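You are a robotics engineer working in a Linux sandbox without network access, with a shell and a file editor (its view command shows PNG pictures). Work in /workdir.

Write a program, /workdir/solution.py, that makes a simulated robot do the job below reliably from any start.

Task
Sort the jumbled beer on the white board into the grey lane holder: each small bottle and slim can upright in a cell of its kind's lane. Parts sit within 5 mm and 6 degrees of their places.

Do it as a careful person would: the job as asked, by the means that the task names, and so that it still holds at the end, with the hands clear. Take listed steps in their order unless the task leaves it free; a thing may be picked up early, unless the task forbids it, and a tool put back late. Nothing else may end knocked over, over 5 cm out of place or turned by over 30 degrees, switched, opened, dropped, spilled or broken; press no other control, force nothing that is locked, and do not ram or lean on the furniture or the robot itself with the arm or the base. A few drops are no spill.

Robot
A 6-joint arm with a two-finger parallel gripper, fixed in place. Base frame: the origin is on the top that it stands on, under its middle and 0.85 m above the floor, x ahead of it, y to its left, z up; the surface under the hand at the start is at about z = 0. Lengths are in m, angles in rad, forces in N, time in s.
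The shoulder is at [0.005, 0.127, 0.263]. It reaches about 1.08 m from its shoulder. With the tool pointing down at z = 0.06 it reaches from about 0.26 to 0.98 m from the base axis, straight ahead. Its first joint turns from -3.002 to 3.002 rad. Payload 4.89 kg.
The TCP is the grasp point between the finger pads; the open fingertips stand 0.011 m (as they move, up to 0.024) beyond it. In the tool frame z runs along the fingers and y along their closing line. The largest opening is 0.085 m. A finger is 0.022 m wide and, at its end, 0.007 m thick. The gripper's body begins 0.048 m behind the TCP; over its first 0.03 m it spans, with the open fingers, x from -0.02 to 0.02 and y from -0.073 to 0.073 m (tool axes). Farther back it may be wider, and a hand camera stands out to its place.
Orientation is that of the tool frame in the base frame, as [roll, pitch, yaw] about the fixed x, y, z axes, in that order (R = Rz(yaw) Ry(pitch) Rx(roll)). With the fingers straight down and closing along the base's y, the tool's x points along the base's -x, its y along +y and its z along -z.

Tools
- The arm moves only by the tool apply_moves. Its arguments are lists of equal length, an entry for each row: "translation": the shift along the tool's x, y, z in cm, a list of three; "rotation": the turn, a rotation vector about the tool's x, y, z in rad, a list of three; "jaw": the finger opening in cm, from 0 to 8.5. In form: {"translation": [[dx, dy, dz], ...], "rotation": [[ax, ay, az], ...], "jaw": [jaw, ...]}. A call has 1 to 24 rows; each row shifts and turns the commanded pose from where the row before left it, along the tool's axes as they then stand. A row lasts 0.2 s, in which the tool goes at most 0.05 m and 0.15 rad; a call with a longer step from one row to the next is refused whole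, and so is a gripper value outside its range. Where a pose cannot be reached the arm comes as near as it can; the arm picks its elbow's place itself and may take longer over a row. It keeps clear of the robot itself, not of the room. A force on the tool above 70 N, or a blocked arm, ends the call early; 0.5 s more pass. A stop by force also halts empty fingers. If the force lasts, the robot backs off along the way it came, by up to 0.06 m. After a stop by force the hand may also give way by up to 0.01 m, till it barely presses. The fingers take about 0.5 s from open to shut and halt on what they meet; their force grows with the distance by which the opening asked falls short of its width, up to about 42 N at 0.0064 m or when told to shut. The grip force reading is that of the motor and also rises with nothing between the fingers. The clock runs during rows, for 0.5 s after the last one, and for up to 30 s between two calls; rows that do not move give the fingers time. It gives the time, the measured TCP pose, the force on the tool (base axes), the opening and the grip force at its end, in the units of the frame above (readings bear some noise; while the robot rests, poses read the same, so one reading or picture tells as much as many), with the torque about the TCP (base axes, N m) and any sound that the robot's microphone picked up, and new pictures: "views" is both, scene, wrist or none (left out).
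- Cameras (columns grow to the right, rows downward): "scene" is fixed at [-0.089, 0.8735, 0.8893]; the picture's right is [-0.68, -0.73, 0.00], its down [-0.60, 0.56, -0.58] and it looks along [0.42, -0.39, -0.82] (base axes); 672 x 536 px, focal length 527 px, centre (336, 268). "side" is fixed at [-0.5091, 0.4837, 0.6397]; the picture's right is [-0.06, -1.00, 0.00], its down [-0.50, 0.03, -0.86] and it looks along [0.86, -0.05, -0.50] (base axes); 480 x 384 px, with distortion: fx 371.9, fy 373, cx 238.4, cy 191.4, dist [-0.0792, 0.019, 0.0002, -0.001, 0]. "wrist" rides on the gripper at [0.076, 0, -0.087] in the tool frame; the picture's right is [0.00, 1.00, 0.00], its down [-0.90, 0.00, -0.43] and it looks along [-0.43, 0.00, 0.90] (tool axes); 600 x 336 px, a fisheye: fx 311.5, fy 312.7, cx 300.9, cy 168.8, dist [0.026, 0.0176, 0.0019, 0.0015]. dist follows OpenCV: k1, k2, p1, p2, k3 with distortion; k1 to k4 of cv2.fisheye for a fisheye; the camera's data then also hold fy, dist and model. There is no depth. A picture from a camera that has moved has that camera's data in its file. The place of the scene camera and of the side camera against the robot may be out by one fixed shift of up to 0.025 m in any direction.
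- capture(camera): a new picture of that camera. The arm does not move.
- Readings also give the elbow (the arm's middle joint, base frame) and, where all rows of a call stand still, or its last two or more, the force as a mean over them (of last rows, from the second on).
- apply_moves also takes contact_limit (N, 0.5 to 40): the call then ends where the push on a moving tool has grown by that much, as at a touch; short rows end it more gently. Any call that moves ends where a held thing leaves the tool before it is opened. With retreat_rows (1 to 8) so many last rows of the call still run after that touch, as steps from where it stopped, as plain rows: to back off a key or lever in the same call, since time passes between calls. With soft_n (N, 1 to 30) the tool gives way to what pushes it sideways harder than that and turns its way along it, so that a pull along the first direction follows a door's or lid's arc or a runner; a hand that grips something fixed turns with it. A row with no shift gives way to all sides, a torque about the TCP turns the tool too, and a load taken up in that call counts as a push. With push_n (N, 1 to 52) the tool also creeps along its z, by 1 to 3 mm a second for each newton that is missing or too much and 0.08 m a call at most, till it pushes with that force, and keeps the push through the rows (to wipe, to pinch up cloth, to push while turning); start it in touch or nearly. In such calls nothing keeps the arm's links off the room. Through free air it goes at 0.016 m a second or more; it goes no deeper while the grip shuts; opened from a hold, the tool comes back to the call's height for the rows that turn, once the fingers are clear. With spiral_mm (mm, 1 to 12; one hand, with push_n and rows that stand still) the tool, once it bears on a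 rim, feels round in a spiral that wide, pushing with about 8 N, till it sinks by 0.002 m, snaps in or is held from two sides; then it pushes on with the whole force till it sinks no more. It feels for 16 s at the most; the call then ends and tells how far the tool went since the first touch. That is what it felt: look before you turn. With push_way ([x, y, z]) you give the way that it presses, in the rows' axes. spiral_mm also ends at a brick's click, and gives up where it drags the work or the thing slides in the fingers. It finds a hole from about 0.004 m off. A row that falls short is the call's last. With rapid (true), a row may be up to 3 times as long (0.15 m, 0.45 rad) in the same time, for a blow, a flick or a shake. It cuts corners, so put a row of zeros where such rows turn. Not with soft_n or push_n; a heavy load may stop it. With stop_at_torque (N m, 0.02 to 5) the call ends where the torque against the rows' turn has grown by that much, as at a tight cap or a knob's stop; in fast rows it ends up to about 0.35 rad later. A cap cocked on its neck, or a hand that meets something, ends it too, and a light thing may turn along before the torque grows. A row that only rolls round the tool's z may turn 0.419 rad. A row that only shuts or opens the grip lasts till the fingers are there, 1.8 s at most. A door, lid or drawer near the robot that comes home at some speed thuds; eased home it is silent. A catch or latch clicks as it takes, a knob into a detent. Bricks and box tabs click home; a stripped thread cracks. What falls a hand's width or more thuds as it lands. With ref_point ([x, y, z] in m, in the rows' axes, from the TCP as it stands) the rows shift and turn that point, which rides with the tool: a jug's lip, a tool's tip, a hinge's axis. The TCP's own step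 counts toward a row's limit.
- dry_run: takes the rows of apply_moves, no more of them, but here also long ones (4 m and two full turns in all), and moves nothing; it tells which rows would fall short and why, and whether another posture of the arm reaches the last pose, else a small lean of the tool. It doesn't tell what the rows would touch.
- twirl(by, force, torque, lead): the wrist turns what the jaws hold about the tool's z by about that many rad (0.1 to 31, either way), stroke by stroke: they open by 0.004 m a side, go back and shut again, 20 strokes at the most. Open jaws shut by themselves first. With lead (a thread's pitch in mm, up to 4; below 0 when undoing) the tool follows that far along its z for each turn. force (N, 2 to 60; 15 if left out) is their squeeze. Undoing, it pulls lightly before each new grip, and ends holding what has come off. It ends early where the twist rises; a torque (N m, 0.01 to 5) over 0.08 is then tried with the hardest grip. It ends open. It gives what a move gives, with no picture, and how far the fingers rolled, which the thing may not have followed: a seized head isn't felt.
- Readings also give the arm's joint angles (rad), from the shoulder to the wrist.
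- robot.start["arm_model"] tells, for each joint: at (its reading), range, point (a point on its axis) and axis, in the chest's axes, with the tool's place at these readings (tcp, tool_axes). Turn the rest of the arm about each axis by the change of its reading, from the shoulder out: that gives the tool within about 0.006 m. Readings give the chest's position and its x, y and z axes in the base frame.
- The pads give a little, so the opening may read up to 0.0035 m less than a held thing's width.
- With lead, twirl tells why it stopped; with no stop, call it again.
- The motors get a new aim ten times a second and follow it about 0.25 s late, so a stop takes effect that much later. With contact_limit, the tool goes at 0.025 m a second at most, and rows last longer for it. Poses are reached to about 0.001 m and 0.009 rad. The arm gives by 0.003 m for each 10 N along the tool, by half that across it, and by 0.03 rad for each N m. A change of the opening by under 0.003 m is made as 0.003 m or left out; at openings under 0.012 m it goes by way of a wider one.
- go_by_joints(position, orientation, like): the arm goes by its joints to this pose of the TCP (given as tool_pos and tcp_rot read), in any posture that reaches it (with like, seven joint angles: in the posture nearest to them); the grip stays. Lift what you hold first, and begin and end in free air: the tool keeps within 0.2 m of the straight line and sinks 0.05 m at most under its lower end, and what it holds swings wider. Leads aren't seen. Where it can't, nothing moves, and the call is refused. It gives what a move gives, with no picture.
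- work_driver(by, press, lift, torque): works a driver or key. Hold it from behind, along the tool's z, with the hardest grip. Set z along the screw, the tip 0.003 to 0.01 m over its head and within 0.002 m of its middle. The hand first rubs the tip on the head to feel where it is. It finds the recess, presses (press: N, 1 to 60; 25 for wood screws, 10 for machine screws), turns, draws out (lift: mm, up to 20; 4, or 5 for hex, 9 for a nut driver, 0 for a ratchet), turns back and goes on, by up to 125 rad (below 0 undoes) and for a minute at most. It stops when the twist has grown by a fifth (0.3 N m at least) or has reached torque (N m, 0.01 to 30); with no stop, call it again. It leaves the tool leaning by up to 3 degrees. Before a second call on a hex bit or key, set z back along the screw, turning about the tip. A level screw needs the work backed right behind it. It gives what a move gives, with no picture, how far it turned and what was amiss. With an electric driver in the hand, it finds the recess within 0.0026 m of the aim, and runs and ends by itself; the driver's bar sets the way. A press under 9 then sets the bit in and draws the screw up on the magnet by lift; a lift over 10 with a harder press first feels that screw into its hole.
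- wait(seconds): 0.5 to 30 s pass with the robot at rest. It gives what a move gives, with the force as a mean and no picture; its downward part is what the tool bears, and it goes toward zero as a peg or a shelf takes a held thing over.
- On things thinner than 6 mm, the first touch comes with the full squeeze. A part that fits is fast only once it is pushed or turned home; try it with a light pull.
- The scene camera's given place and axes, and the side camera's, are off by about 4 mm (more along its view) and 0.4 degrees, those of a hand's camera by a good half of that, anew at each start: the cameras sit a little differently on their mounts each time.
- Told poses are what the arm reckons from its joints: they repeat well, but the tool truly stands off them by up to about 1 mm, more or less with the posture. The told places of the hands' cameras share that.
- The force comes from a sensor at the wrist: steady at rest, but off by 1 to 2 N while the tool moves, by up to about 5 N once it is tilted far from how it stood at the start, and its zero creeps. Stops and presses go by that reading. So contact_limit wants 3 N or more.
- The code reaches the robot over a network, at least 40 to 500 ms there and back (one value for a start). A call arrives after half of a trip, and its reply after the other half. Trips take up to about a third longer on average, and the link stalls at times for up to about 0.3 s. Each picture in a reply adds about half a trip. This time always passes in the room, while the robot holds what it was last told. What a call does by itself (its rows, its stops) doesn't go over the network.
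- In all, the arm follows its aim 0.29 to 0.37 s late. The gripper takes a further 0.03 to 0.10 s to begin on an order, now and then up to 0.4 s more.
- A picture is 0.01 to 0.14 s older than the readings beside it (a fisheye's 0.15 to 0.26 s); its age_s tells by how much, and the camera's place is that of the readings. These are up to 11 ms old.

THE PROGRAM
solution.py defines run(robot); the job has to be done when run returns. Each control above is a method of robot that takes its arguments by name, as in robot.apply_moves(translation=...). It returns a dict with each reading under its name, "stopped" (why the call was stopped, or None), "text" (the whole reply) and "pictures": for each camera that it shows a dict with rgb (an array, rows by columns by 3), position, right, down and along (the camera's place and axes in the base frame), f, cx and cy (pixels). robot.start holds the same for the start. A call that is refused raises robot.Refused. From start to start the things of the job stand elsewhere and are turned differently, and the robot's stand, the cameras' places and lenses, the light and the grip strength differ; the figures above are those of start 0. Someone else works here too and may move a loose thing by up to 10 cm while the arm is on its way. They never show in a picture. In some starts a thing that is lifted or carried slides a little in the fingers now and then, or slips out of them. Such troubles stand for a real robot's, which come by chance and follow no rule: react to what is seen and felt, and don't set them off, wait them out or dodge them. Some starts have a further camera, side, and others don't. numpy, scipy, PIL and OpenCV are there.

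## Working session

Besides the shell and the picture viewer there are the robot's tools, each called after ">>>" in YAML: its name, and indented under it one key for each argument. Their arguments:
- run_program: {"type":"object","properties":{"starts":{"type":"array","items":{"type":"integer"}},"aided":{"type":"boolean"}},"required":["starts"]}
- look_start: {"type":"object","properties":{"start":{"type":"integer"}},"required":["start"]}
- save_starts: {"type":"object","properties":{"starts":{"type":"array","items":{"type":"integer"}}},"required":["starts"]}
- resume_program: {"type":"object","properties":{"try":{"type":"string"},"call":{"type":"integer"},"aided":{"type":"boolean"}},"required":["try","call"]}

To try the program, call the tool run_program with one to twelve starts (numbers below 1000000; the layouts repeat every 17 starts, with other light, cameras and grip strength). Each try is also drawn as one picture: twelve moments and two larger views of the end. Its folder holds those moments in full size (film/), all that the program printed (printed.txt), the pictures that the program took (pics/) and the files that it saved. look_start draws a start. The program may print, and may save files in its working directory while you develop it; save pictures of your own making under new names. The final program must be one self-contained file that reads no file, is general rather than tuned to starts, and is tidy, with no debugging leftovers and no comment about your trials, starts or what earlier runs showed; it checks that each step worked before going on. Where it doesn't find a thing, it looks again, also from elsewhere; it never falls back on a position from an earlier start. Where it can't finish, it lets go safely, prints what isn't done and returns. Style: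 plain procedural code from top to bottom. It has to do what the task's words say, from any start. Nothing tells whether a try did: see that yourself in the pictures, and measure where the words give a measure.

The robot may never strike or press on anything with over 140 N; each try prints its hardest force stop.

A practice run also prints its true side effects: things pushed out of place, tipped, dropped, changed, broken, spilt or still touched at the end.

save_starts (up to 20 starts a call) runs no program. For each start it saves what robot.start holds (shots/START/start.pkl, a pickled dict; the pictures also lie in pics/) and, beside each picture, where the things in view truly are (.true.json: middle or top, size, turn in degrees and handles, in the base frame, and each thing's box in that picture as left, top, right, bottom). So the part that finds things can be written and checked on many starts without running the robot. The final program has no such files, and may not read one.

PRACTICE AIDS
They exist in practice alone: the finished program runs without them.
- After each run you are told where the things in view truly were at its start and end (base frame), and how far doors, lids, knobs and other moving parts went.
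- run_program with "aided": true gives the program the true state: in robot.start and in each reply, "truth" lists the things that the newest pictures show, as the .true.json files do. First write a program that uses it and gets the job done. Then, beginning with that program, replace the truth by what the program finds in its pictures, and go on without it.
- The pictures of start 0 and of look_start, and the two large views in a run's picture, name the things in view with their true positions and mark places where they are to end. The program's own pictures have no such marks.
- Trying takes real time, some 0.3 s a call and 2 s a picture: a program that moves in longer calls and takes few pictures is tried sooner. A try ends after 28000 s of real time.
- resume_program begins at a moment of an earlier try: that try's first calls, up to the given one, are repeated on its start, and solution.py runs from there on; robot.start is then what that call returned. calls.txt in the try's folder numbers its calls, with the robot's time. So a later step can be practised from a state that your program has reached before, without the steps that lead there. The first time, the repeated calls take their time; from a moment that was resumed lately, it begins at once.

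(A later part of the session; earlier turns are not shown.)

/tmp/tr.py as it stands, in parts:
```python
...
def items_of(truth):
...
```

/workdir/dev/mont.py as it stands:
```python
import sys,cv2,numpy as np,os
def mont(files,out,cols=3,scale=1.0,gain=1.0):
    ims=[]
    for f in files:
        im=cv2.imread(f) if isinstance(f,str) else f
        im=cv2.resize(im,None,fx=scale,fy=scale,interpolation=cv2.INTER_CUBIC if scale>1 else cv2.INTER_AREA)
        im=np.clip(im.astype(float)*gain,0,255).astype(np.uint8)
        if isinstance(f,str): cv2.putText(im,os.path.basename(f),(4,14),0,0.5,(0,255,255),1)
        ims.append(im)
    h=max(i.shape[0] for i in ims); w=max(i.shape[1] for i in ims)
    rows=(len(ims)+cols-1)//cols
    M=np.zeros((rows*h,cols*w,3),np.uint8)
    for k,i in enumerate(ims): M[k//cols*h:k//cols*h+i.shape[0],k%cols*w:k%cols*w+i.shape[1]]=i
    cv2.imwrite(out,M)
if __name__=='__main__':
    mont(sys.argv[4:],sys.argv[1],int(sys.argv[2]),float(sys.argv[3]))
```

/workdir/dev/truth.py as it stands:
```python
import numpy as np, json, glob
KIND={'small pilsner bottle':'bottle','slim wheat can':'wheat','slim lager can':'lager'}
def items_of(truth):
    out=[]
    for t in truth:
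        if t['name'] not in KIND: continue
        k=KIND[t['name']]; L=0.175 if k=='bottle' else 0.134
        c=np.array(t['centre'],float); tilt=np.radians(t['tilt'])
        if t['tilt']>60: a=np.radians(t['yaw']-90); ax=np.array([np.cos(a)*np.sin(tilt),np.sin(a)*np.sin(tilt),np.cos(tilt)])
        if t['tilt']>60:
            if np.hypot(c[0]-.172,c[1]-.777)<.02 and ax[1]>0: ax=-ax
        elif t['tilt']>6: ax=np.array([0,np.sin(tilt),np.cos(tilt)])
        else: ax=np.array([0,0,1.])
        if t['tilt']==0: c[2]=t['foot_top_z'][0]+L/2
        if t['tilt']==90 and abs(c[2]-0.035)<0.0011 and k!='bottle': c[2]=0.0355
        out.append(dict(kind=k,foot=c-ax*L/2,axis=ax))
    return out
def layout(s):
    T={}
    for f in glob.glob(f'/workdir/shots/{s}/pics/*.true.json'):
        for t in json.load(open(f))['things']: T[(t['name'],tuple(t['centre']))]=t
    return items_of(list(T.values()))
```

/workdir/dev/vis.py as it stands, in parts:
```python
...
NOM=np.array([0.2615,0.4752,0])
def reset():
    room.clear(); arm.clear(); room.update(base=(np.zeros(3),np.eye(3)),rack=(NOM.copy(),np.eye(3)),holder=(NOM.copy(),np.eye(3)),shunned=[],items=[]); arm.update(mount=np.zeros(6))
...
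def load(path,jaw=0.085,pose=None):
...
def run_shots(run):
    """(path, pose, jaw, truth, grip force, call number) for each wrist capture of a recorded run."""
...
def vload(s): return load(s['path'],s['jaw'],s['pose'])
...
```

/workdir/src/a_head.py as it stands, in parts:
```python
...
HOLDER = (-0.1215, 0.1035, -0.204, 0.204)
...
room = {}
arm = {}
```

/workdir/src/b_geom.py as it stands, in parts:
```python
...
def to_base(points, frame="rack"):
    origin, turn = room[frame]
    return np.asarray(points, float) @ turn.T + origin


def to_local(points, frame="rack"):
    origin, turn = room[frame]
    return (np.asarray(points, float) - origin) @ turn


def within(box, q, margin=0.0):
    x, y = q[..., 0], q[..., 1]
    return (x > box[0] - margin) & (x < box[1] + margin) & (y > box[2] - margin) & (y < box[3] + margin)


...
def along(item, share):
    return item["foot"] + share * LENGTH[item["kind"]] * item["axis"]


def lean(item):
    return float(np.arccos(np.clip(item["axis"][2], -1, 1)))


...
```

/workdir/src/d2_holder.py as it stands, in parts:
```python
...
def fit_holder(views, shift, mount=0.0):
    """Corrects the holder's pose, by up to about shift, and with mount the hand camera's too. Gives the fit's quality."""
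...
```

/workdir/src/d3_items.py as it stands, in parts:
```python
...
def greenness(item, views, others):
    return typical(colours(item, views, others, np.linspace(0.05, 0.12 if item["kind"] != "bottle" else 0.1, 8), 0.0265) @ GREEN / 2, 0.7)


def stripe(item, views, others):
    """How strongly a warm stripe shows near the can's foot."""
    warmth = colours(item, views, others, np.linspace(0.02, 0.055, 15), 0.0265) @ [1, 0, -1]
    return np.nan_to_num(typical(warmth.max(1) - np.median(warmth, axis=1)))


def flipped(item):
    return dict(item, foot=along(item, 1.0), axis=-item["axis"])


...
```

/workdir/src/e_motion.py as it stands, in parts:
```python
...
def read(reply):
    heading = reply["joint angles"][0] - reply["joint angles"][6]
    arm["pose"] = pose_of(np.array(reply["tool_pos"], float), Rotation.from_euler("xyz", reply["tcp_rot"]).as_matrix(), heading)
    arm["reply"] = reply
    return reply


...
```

```bash
cd /workdir && cat runs/009_start10/log.txt | cut -c1-220 | head -150
```

```text
3.2 True
3.2 survey 16
3.2   new bottle [0.436  0.207  0.0965] [0. 0. 1.]
3.2   new bottle [0.346  0.127  0.0965] [0. 0. 1.]
3.2   new bottle [0.454 0.87  0.095] [0.     0.1564 0.9877]
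3.2   new bottle [0.354  0.741  0.0965] [0. 0. 1.]
3.2   new wheat [0.442 0.735 0.076] [0. 0. 1.]
3.2   new wheat [0.259 0.21  0.076] [0. 0. 1.]
3.2   new wheat [0.424  0.472  0.0355] [0.1045 0.9945 0.    ]
3.2   new wheat [0.174  0.175  0.0355] [-0.1392  0.9903  0.    ]
3.2   new wheat [0.302  0.82   0.0355] [0.9986 0.0523 0.    ]
3.2   new wheat [0.436 0.116 0.076] [0. 0. 1.]
3.2   new lager [0.349 0.212 0.076] [0. 0. 1.]
3.2   new lager [0.256 0.126 0.076] [0. 0. 1.]
3.2   new lager [0.262 0.738 0.076] [0. 0. 1.]
3.2   new lager [0.436  0.627  0.0355] [ 0.1045 -0.9945  0.    ]
3.2   new lager [0.436  0.32   0.0355] [-0.1564 -0.9877  0.    ]
3.2   new lager [0.172  0.777  0.0355] [-0.1219 -0.9925 -0.    ]
3.2 PLAN lager [0.436  0.627  0.0355] g [ 0.4374  0.6141  0.0405 -1.4661  0.      0.7   ] -> [ 0.4352  0.6237  0.089   0.2618 -0.     -0.8708] 1.2 # 4
26.2   # 16 STOP stopped in row 9: the held thing left the tool; the commanded pose is now the measured one
29.1 UPSET stopped in row 9: the held thing left the tool; the commanded pose is now the measured one [ 0.4382  0.6138  0.0871 -1.4651  0.0066  0.703 ] 0.0
29.1       {'name': 'slim lager can', 'centre': [0.438, 0.628, 0.036], 'size': [0.053, 0.053, 0.134], 'yaw': 6.0, 'tilt': 90, 'foot_top_z': [0.004, 0.067]}
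45.6 survey 16
45.6   new lager [0.46   0.63   0.0355] [ 0.1045 -0.9945  0.    ]
45.6 PLAN lager [0.46   0.63   0.0355] g [ 0.4595  0.6169  0.0447  1.6755 -0.2    -0.5   ] -> [ 0.4309  0.6226  0.089   3.4034 -0.      1.0708] 3.1 # 25
72.6 load off [ 0.4  1.1 -0.6] tilt 90 90 w 0.0528 25.0 # 38
88.9 load off [ 1.1  0.1 -0.4] tilt 0 0 w 0.0528 24.6 # 43
95.3 set_down True 0.4 [1.3, -0.7, 1.0] [0.08, 0.19, 0.19]
101.5 PLAN lager [0.441 0.626 0.076] g [0.441  0.626  0.132  1.0472 0.     0.    ] -> [ 0.1975  0.3735  0.136   1.0472  0.     -0.    ] 0.0 # 48
128.7 load off [-0.7  0.3 -0.1] tilt 0 0 w 0.0532 24.6 # 61
136.9 load off [-0.4  0.1 -0.4] tilt 0 0 w 0.0532 24.5 # 64
142.9 set_down True 0.5 [0.6, 0.0, -2.2] [0.07, 0.07, -0.01]
148.1 PLAN lager [0.172  0.777  0.0355] g [ 0.1661  0.7445  0.0447 -1.693   0.2     0.7   ] -> [ 0.1759  0.7726  0.109   0.2618  0.     -0.8708] 3.1 # 69
179.3 load off [-0.4  0.2 -0.2] tilt 90 90 w 0.0532 24.6 # 83
195.6 load off [ 1.1 -0.1  0.2] tilt 0 1 w 0.0532 25.1 # 87
201.9 set_down True -0.1 [0.8, -0.6, -1.3] [0.09, 0.13, 0.12]
208.1 PLAN lager [0.186 0.775 0.076] g [ 0.186  0.775  0.132  0.     0.    -0.   ] -> [ 0.2615  0.3735  0.136   0.      0.     -0.    ] 0.0 # 92
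227.6 load off [-0.  -0.3 -0.7] tilt 0 0 w 0.0532 24.3 # 104
237.0 load off [-0.   0.5 -0.4] tilt 0 0 w 0.0532 24.5 # 107
243.0 set_down True 0.2 [1.0, -0.3, -2.9] [0.05, 0.12, 0.0]
248.2 PLAN wheat [0.424  0.472  0.0355] g [ 0.4254  0.4849  0.0405 -1.6755  0.     -0.7   ] -> [ 0.4425  0.4707  0.089  -1.0472  0.      0.8708] 1.0 # 112
275.1 load off [ -0.   -2.1 -21.6] tilt 90 90 w 0.0516 24.8 # 125
284.8 load off [ 0.  -0.2  0.1] tilt 0 0 w 0.0516 24.8 # 128
291.3 set_down True -0.2 [0.9, 0.2, -1.5] [-0.03, 0.11, 0.04]
297.5 PLAN wheat [0.44  0.476 0.076] g [ 0.44   0.476  0.132  0.     0.    -0.   ] -> [ 0.1975  0.5075  0.136   0.      0.     -0.    ] 0.0 # 133
320.2 load off [-0.5 -0.3 -0.6] tilt 0 0 w 0.0528 23.8 # 146
326.3 load off [ 0.6  0.5 -0.1] tilt 0 0 w 0.0528 24.3 # 148
332.3 set_down True 0.5 [0.4, -0.1, -2.9] [0.02, 0.06, 0.0]
337.4 PLAN bottle [0.436  0.207  0.0965] g [ 0.436   0.207   0.18   -1.8326  0.      0.    ] -> [ 0.1975  0.578   0.184  -1.8326  0.     -0.    ] 0.0 # 153
361.9 load off [ 0.1 -0.7 -0.3] tilt 0 0 w 0.0293 24.7 # 166
372.8 load off [-0.1 -0.1 -0.1] tilt 1 0 w 0.0293 25.3 # 169
378.3 set_down True 6.3 [0.2, -0.2, -3.5] [0.05, 0.0, -0.01]
380.2 load off [-0.4  0.1 -6.7] tilt 0 0 w 0.0293 24.7 # 173
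385.7 set_down True -0.7 [0.5, 0.1, -3.1] [-0.01, 0.02, -0.01]
390.3 PLAN lager [0.436  0.32   0.0355] g [ 0.434   0.3072  0.0405  1.4137  0.     -0.1   ] -> [0.44   0.33   0.089  1.5708 0.     1.4708] 1.1 # 178
420.5 load off [0.2 0.5 0. ] tilt 90 90 w 0.0524 24.8 # 192
425.0   # 194 STOP stopped in row 6: the held thing left the tool; the commanded pose is now the measured one
427.0 UPSET stopped in row 6: the held thing left the tool; the commanded pose is now the measured one [ 0.4383  0.323   0.1149  1.5221 -0.0037  0.979 ] 0.0
427.0       {'name': 'slim lager can', 'centre': [0.435, 0.283, 0.036], 'size': [0.053, 0.053, 0.134], 'yaw': -4.0, 'tilt': 90, 'foot_top_z': [-0.002, 0.073]}
444.8 survey 16
444.8   new lager [0.435  0.283  0.0355] [-0.0698 -0.9976  0.    ]
444.8 PLAN lager [0.435  0.283  0.0355] g [ 0.4355  0.29    0.0405  1.501   0.     -0.1   ] -> [ 0.44    0.285   0.069   1.5708 -0.      1.4708] 1.7 # 204
470.9 load off [0.2 0.2 0.3] tilt 90 90 w 0.0524 24.7 # 217
477.4 load off [-0.3 -0.5  0.1] tilt 0 0 w 0.0524 24.8 # 219
483.8 set_down True 0.3 [-0.5, -0.4, -1.6] [-0.25, 0.01, 0.03]
490.6 PLAN lager [0.44  0.279 0.076] g [0.44   0.279  0.132  1.5708 0.     0.    ] -> [ 0.2615  0.3105  0.136   1.5708  0.     -0.    ] 0.1 # 224
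510.7 load off [-0.2  0.1 -0.2] tilt 0 0 w 0.0528 24.0 # 236
515.8 load off [-0.2  0.6 -0.2] tilt 0 0 w 0.0528 24.8 # 238
521.8 set_down True 0.2 [1.2, -0.2, -2.9] [0.02, 0.17, 0.0]
527.0 PLAN bottle [0.354  0.741  0.0965] g [ 0.354   0.741   0.18   -1.5708  0.      0.    ] -> [ 0.1975  0.641   0.184  -1.5708  0.     -0.    ] 0.0 # 243
554.6 load off [ 0.1  0.1 -0.8] tilt 0 0 w 0.0289 24.8 # 256
559.9 load off [-0.1  0.2 -0. ] tilt 0 0 w 0.0289 24.6 # 258
566.1 set_down True 0.5 [0.6, -0.3, -2.8] [0.04, 0.05, -0.01]
570.8 PLAN wheat [0.302  0.82   0.0355] g [0.3151 0.8188 0.0447 0.0524 0.2    0.5   ] -> [ 0.44    0.6306  0.089   1.5708  0.     -1.0708] 3.8 # 263
598.5 load off [ 0.2  0.1 -1.1] tilt 90 90 w 0.0528 25.0 # 277
615.2 load off [-0.2  1.5 -0.7] tilt 0 0 w 0.0528 24.6 # 281
621.9 set_down True 0.1 [1.9, 0.0, 1.3] [-0.11, 0.16, 0.17]
628.7 PLAN wheat [0.44  0.641 0.076] g [0.44   0.641  0.132  1.5708 0.     0.    ] -> [ 0.1975  0.4445  0.136   1.5708  0.     -0.    ] 0.0 # 286
647.9 load off [-0.  -0.3 -0.4] tilt 0 0 w 0.0528 24.5 # 298
656.0 load off [-0.1  0.   0.1] tilt 0 0 w 0.0528 24.4 # 301
662.0 set_down True -0.1 [0.7, -0.4, -2.5] [0.03, 0.13, 0.01]
667.2 PLAN wheat [0.259 0.21  0.076] g [ 0.259   0.21    0.132   0.7854  0.     -0.    ] -> [ 0.2615  0.5075  0.136   0.      0.     -0.    ] 1.5 # 306
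688.2 load off [ 0.2  0.2 -0.4] tilt 0 0 w 0.0532 24.7 # 318
699.4 load off [ 0.6 -0.4 -0. ] tilt 0 0 w 0.0532 24.8 # 321
705.4 set_down True 0.2 [1.0, -0.5, -1.9] [0.06, 0.08, 0.0]
710.6 PLAN wheat [0.174  0.175  0.0355] g [0.1722 0.1879 0.0405 1.7104 0.     0.7   ] -> [ 0.4375  0.2843  0.089  -1.0472 -0.     -0.8708] 3.8 # 326
738.9 load off [ 0.3  0.3 -0.6] tilt 90 90 w 0.0528 25.1 # 340
760.4 load off [  6.7 -11.1  -7.5] tilt 1 0 w 0.0528 24.8 # 346
766.7 set_down True 0.7 [0.6, -0.3, -2.9] [0.05, 0.08, -0.02]
773.1 PLAN wheat [0.44  0.279 0.076] g [ 0.44   0.279  0.132  0.     0.    -0.   ] -> [ 0.2615  0.4445  0.136  -0.7854  0.     -0.    ] 1.6 # 351
793.9 load off [ 0.3  0.2 -0.3] tilt 0 0 w 0.0528 24.7 # 363
793.9   # 364 STOP stopped in row 8: the held thing left the tool; the commanded pose is now the measured one
796.9 UPSET stopped in row 8: the held thing left the tool; the commanded pose is now the measured one [ 0.3812  0.3615  0.1908 -0.2986 -0.0056 -0.004 ] 0.0
796.9       {'name': 'slim wheat can', 'centre': [0.417, 0.31, 0.076], 'size': [0.053, 0.053, 0.134], 'yaw': 16.0, 'tilt': 0, 'foot_top_z': [0.009, 0.143]}
796.9       {'name': 'slim lager can', 'centre': [0.262, 0.374, 0.08], 'size': [0.053, 0.053, 0.134], 'yaw': -169.0, 'tilt': 0, 'foot_top_z': [0.013, 0.147]}
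806.5 survey 16
806.5   new wheat [0.417 0.31  0.076] [0. 0. 1.]
806.5 PLAN bottle [0.346  0.127  0.0965] g [ 0.346   0.127   0.18   -0.7854  0.     -0.    ] -> [ 0.2615  0.578   0.184  -0.5236  0.     -0.    ] 1.4 # 372
828.2 load off [ 0.2 -0.4 -0.2] tilt 0 0 w 0.0293 24.9 # 384
845.5 load off [0.  0.2 0.3] tilt 1 0 w 0.0293 24.7 # 388
851.8 set_down True 0.3 [0.3, -0.9, -2.7] [0.01, 0.04, -0.01]
856.3 PLAN wheat [0.442 0.735 0.076] g [ 0.442  0.735  0.132  0.     0.    -0.   ] -> [ 0.2615  0.4445  0.136  -0.7854  0.     -0.    ] 1.6 # 393
876.5 load off [-0.1  0.   0.4] tilt 0 0 w 0.0532 24.5 # 405
884.9 load off [ 0.7 -0.4  0.3] tilt 1 1 w 0.0532 24.9 # 408
890.9 set_down True 0.4 [1.1, -0.6, -2.1] [0.09, 0.13, 0.0]
896.1 PLAN wheat [0.417 0.31  0.076] g [ 0.417  0.31   0.132  0.     0.    -0.   ] -> [ 0.3255  0.4445  0.136   0.      0.     -0.    ] 0.1 # 413
915.8 load off [-0.7  0.   0.2] tilt 0 0 w 0.0532 24.8 # 425
920.9 load off [-0.3  0.2 -0.2] tilt 0 0 w 0.0532 24.3 # 427
927.0 set_down True 0.4 [0.6, -0.5, -2.1] [0.06, 0.04, -0.02]
932.2 PLAN wheat [0.436 0.116 0.076] g [ 0.436   0.116   0.132  -1.0472  0.      0.    ] -> [ 0.3255  0.5075  0.136   0.7854 -0.     -0.    ] 2.1 # 432
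952.5 load off [-0.5  0.2  1.2] tilt 0 0 w 0.0528 24.9 # 444
962.5 load off [ 0.  -0.   0.4] tilt 1 1 w 0.0528 24.8 # 447
968.8 set_down True -0.8 [1.0, -0.9, -2.6] [0.11, 0.04, -0.02]
974.0 PLAN lager [0.349 0.212 0.076] g [0.349  0.212  0.1312 0.7854 0.     0.1   ] -> [0.1975 0.3105 0.1352 0.7854 0.     0.1   ] 2.8 # 452
993.7 load off [-0.8 -0.1 -0. ] tilt 0 0 w 0.0532 25.0 # 464
999.1 load off [-0.8 -1.  -0.5] tilt 0 0 w 0.0532 24.8 # 466
1005.0 set_down True -0.1 [0.6, -0.4, -2.9] [0.05, 0.06, -0.01]
1010.1 PLAN lager [0.256 0.126 0.076] g [0.256  0.126  0.1312 0.2618 0.     0.1   ] -> [0.3255 0.3105 0.1352 0.     0.     0.1   ] 2.4 # 471
1029.2 load off [0.  0.2 0.3] tilt 0 0 w 0.0532 24.5 # 483
1034.7 load off [-0.2 -0.1  0. ] tilt 0 0 w 0.0532 24.4 # 485
1040.7 set_down True 0.0 [0.7, -0.3, -2.6] [0.01, 0.09, 0.01]
1045.8 PLAN lager [0.262 0.738 0.076] g [ 0.262   0.738   0.132  -1.0472  0.      0.    ] -> [ 0.3255  0.3735  0.136  -0.7854 -0.     -0.    ] 1.3 # 490
1066.8 load off [-0.   0.3 -0.1] tilt 0 0 w 0.0528 24.0 # 502
1078.8 load off [ 0.4  0.1 -0.8] tilt 0 0 w 0.0528 24.6 # 506
1084.8 set_down True 0.3 [1.2, -0.4, -2.0] [0.03, 0.15, 0.02]
1090.0 PLAN bottle [0.454 0.87  0.095] g [ 0.454   0.8845  0.1864 -1.5708  0.      0.5429] -> [ 0.425   0.79    0.189  -1.5708  0.      0.7   ] 6.4 # 511
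1110.9 load off [ 0.4 -2.4  0.8] tilt 11 9 w 0.0293 24.1 # 524
1116.0 load off [-0.   5.7 -0.3] tilt 1 0 w 0.0293 25.0 # 526
1122.7 set_down True 0.5 [2.2, -0.1, -1.5] [0.0, 0.17, 0.14]
1127.2 PLAN bottle [0.425  0.792  0.0965] g [ 0.425   0.792   0.18   -0.7854  0.     -0.    ] -> [ 0.2615  0.641   0.184  -0.7854  0.     -0.    ] 0.2 # 531
1147.1 load off [0.2 0.1 0.1] tilt 0 0 w 0.0293 25.0 # 543
1152.0 load off [ 0.8 -0.5 -0.3] tilt 0 0 w 0.0293 25.1 # 545
1158.0 set_down True 0.3 [1.1, -0.4, -2.2] [0.01, 0.13, 0.0]
1169.2 survey 16
```

```bash
cd /workdir && cat > /tmp/t1.py <<'E'
exec(open('/workdir/dev/vis.py').read())
MT=pickle.load(open('/workdir/dev/mt.pkl','rb')); print(type(MT), list(MT)[:5] if hasattr(MT,'keys') else '')
for k,v in MT.items(): print(k,v)
S=run_shots('009_start5'); print(len(S))
for s in S[:14]: print(s['n'],s['pose'],s['jaw'],len(s['truth']))
E
python3 /tmp/t1.py
```

```text
<class 'dict'> ['008_start0', '009_start5', '009_start7', '009_start10']
008_start0 ([3.2, -1.2, -1.4, -2.7, 0, 1.6], [0.26, -0.03])
009_start5 ([-0.3, -0.8, -1.1, -2.4, 3.2, -0.1], [0.73, -1.63])
009_start7 ([-0.1, 2.1, -6.1, -1.7, -4.3, -1.8], [-0.49, -0.81])
009_start10 ([-2.4, 0.4, -2.8, -5.9, 1.2, -3.1], [0.48, -0.98])
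134
4 [ 0.3601  0.4797  0.4197  0.0001 -0.0015  0.297 ] 0.0853 16
9 [ 0.4376  0.614   0.2208 -1.4653 -0.0003  0.696 ] 0.0853 16
11 [ 0.4374  0.6142  0.1053 -1.4653 -0.0003  0.696 ] 0.0772 16
14 [ 0.4374  0.614   0.0413 -1.4669  0.0027  0.703 ] 0.0772 16
17 [ 0.4372  0.6142  0.0808 -1.4669  0.0027  0.703 ] 0.0528 16
22 [ 0.4349  0.6233  0.1309  0.2659 -0.0023 -0.867 ] 0.0528 16
27 [ 0.4348  0.6236  0.2309  0.2639  0.0036 -0.869 ] 0.0645 16
31 [ 0.4401  0.6256  0.2174 -0.0036 -0.0016  0.002 ] 0.0853 16
33 [ 0.4398  0.6258  0.1766 -0.0036 -0.0016  0.002 ] 0.0733 16
36 [ 0.4398  0.6249  0.1325 -0.0036 -0.0016  0.002 ] 0.0733 16
39 [ 0.4394  0.6251  0.1735 -0.0036 -0.0036  0.002 ] 0.0528 16
42 [ 0.198   0.3735  0.1731  0.0056 -0.0006  0.    ] 0.0528 16
47 [ 0.1974  0.3729  0.2162 -0.0036  0.0004 -0.    ] 0.0645 16
52 [ 0.1457  0.7465  0.2289 -1.6899  0.2003  0.7007] 0.0853 16
```

```bash
cd /workdir && cat > /tmp/t1.py <<'E'
exec(open('/workdir/dev/vis.py').read())
MT=pickle.load(open('/workdir/dev/mt.pkl','rb'))
for run in sys.argv[1:]:
    reset(); arm['mount']=np.array(MT[run][0])/1e3; H=(NOM+[*np.array(MT[run][1])/1e3,0],np.eye(3))
    S=run_shots(run); print(run)
    marks=[]
    for s in S:
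        T=items_of(s['truth']); 
        held=s['force']>10 and s['jaw']<0.056
        loc=to_local(s['pose'][:3])
        if held and within(HOLDER,loc) and abs(s['pose'][5])<0.4:
            v=vload(s); room['holder']=H; room['items']=T
            q0=fit_holder([v],1e-5); room['holder']=H; q=fit_holder([v],.0015)
            # shift at the cell
            d=to_base(to_local(s['pose'][:3]*[1,1,0],'rack')-(H[0]-NOM),'holder')-s['pose'][:3]*[1,1,0]
            print(s['n'],f"h{s['pose'][3]:5.2f} q0 {q0:.3f} q {q:.3f}",(d[:2]*1e3).round(1))
        elif not held and s['jaw']>0.06 and s['pose'][2]>0.07:
            t=min(T,key=lambda t:np.linalg.norm((along(t,.5)-s['pose'][:3])[:2]))
            if lean(t)>.8 and np.linalg.norm((along(t,.5)-s['pose'][:3])[:2])<.06:
                v=vload(s); o=[x for x in T if x is not t]; room['holder']=H
                marks.append((s['n'],t['kind'],round(stripe(t,[v],o),2),round(stripe(flipped(t),[v],o),2),round(greenness(t,[v],o),2)))
    print(marks)
E
(OMP_NUM_THREADS=1 python3 /tmp/t1.py 008_start0 009_start5 > /tmp/o1 & OMP_NUM_THREADS=1 python3 /tmp/t1.py 009_start7 009_start10 >/tmp/o2; wait); cat /tmp/o1 /tmp/o2
```

```text
008_start0
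42 h 1.05 q0 0.182 q 0.204 [0.4 1.6]
85 h 0.00 q0 0.191 q 0.210 [0.1 1.3]
125 h-0.00 q0 0.208 q 0.221 [0.1 1.2]
146 h-1.84 q0 0.182 q 0.187 [-0.1  0.8]
187 h 1.57 q0 0.207 q 0.239 [-0.1  1.2]
210 h-1.57 q0 0.178 q 0.188 [-0.3  1.2]
230 h 0.00 q0 0.196 q 0.195 [0.1 0.6]
271 h 1.57 q0 0.205 q 0.215 [-0.1  1.3]
291 h 0.79 q0 0.197 q 0.208 [0.  0.8]
335 h-0.79 q0 0.160 q 0.177 [-0.  1.]
357 h-0.79 q0 0.150 q 0.168 [-0.1  1.5]
377 h 0.00 q0 0.141 q 0.159 [-0.9  1. ]
397 h 0.78 q0 0.125 q 0.129 [-0.4  0.8]
416 h 0.78 q0 0.233 q 0.260 [0.4 0.8]
435 h 0.00 q0 0.141 q 0.138 [-0.3  0.8]
456 h-0.79 q0 0.000 q 0.000 [0. 0.]
[(9, 'lager', np.float64(1.07), np.float64(0.05), 0.6), (11, 'lager', np.float64(1.16), np.float64(0.08), 0.66), (53, 'lager', np.float64(0.91), np.float64(0.19), 0.76), (55, 'lager', np.float64(0.89), np.float64(0.2), 0.75), (95, 'wheat', np.float64(0.13), np.float64(0.0), -0.01), (97, 'wheat', np.float64(0.0), np.float64(0.0), -0.0), (157, 'lager', np.float64(0.94), np.float64(0.18), 0.55), (159, 'lager', np.float64(0.79), np.float64(0.12), 0.52), (239, 'wheat', np.float64(0.15), np.float64(0.02), 0.0), (241, 'wheat', np.float64(0.16), np.float64(0.02), 0.0), (301, 'wheat', np.float64(0.16), np.float64(0.01), 0.0), (303, 'wheat', np.float64(0.16), np.float64(0.01), 0.0)]
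009_start5
42 h 0.01 q0 0.225 q 0.231 [-0.2  0.9]
85 h 0.00 q0 0.209 q 0.218 [-0.3  0.8]
125 h 0.00 q0 0.227 q 0.237 [-0.2  1.1]
146 h-1.84 q0 0.192 q 0.199 [-0.2  0.8]
187 h 1.57 q0 0.224 q 0.228 [-0.4  0.5]
206 h 1.31 q0 0.228 q 0.236 [0.2 1. ]
227 h 1.57 q0 0.234 q 0.234 [-0.1  0.8]
270 h-0.00 q0 0.221 q 0.223 [-0.3  0.5]
289 h 0.00 q0 0.221 q 0.223 [-0.1  0.7]
333 h 0.79 q0 0.195 q 0.197 [-0.1  0.5]
356 h-0.79 q0 0.158 q 0.168 [0.2 1.8]
375 h 0.00 q0 0.227 q 0.236 [-0.2  0.8]
395 h-0.79 q0 0.111 q 0.126 [0.4 1.8]
415 h 0.79 q0 0.229 q 0.236 [-0.3  0.7]
434 h-0.78 q0 0.085 q 0.121 [0.1 2.4]
455 h-2.36 q0 0.140 q 0.176 [1.4 0.8]
[(9, 'lager', np.float64(1.03), np.float64(0.06), 0.54), (11, 'lager', np.float64(1.09), np.float64(0.16), 0.68), (52, 'lager', np.float64(0.82), np.float64(0.13), 0.71), (54, 'lager', np.float64(0.84), np.float64(0.19), 0.74), (95, 'wheat', np.float64(0.14), np.float64(0.0), -0.01), (97, 'wheat', np.float64(0.0), np.float64(0.0), -0.0), (157, 'lager', np.float64(0.83), np.float64(0.15), 0.42), (159, 'lager', np.float64(0.74), np.float64(0.17), 0.41), (236, 'wheat', np.float64(0.16), np.float64(0.01), 0.01), (238, 'wheat', np.float64(0.17), np.float64(0.01), 0.0), (298, 'wheat', np.float64(0.16), np.float64(0.02), 0.0), (300, 'wheat', np.float64(0.17), np.float64(0.03), 0.01)]
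009_start7
41 h 1.05 q0 0.200 q 0.213 [-0.1  1.1]
84 h-0.00 q0 0.208 q 0.214 [0.  0.6]
153 h 0.00 q0 0.227 q 0.235 [-0.1  0.9]
200 h 1.57 q0 0.226 q 0.225 [-0.   0.1]
219 h 1.04 q0 0.195 q 0.206 [-0.4  0.9]
269 h-1.31 q0 0.175 q 0.181 [-0.2  0.7]
291 h-0.26 q0 0.176 q 0.177 [-0.3  0.3]
311 h-0.79 q0 0.156 q 0.161 [0.3 1.5]
332 h 0.79 q0 0.186 q 0.192 [-0.1  0.6]
353 h 2.36 q0 0.121 q 0.125 [-0.1 -0. ]
373 h 3.14 q0 0.135 q 0.177 [1.5 0.5]
395 h-0.78 q0 0.081 q 0.095 [-0.2  1.7]
414 h-1.57 q0 0.000 q 0.000 [0. 0.]
434 h-0.78 q0 0.137 q 0.140 [0.1 0.4]
455 h-0.79 q0 0.000 q 0.000 [0. 0.]
475 h 0.79 q0 0.000 q 0.000 [0. 0.]
[(10, 'lager', np.float64(0.99), np.float64(0.06), 0.54), (12, 'lager', np.float64(1.17), np.float64(0.06), 0.6), (52, 'lager', np.float64(0.81), np.float64(0.09), 0.64), (54, 'lager', np.float64(0.83), np.float64(0.1), 0.57), (93, 'lager', np.float64(0.85), np.float64(0.12), 0.62), (95, 'lager', np.float64(0.83), np.float64(0.11), 0.55), (122, 'wheat', np.float64(0.15), np.float64(0.01), 0.0), (124, 'wheat', np.float64(0.17), np.float64(0.01), 0.0), (164, 'wheat', np.float64(0.16), np.float64(0.01), 0.01), (166, 'wheat', np.float64(0.18), np.float64(0.01), 0.01), (229, 'wheat', np.float64(0.13), np.float64(0.0), 0.02), (231, 'wheat', np.float64(0.12), np.float64(0.02), 0.01)]
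009_start10
64 h 1.05 q0 0.191 q 0.205 [-0.   1.3]
107 h-0.00 q0 0.191 q 0.197 [-0.1  0.7]
148 h-0.00 q0 0.224 q 0.231 [0.1 0.9]
169 h-1.83 q0 0.154 q 0.160 [-0.2  0.9]
173 h-1.83 q0 0.142 q 0.156 [-0.1  1.3]
238 h 1.57 q0 0.202 q 0.216 [-0.2  0.9]
258 h-1.57 q0 0.154 q 0.161 [-0.2  1.1]
301 h 1.57 q0 0.211 q 0.210 [-0.1  0.4]
321 h 0.00 q0 0.183 q 0.190 [-0.1  0.7]
388 h-0.52 q0 0.153 q 0.155 [0.3 0.9]
408 h-0.79 q0 0.141 q 0.151 [-0.4  0.6]
427 h 0.00 q0 0.168 q 0.171 [-0.3  0.6]
447 h 0.79 q0 0.104 q 0.107 [0.2 1. ]
466 h 0.79 q0 0.237 q 0.236 [0.2 0.2]
485 h-0.00 q0 0.102 q 0.117 [-0.2  0.3]
506 h-0.79 q0 0.000 q 0.000 [0. 0.]
545 h-0.78 q0 0.158 q 0.178 [0.1 1.8]
[(9, 'lager', np.float64(0.99), np.float64(0.04), 0.48), (11, 'lager', np.float64(0.99), np.float64(0.04), 0.54), (30, 'lager', np.float64(0.92), np.float64(0.0), 0.48), (32, 'lager', np.float64(0.72), np.float64(0.06), 0.53), (75, 'lager', np.float64(0.8), np.float64(0.08), 0.61), (77, 'lager', np.float64(0.74), np.float64(0.06), 0.61), (117, 'wheat', np.float64(0.11), np.float64(0.0), -0.0), (119, 'wheat', np.float64(0.0), np.float64(0.0), -0.01), (184, 'lager', np.float64(0.88), np.float64(0.07), 0.44), (186, 'lager', np.float64(0.69), np.float64(0.05), 0.4), (209, 'lager', np.float64(0.85), np.float64(0.07), 0.49), (211, 'lager', np.float64(0.79), np.float64(0.15), 0.53), (269, 'wheat', np.float64(0.16), np.float64(0.03), 0.01), (271, 'wheat', np.float64(0.17), np.float64(0.03), 0.01), (332, 'wheat', np.float64(0.16), np.float64(0.01), 0.0), (334, 'wheat', np.float64(0.18), np.float64(0.01), -0.0)]
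```

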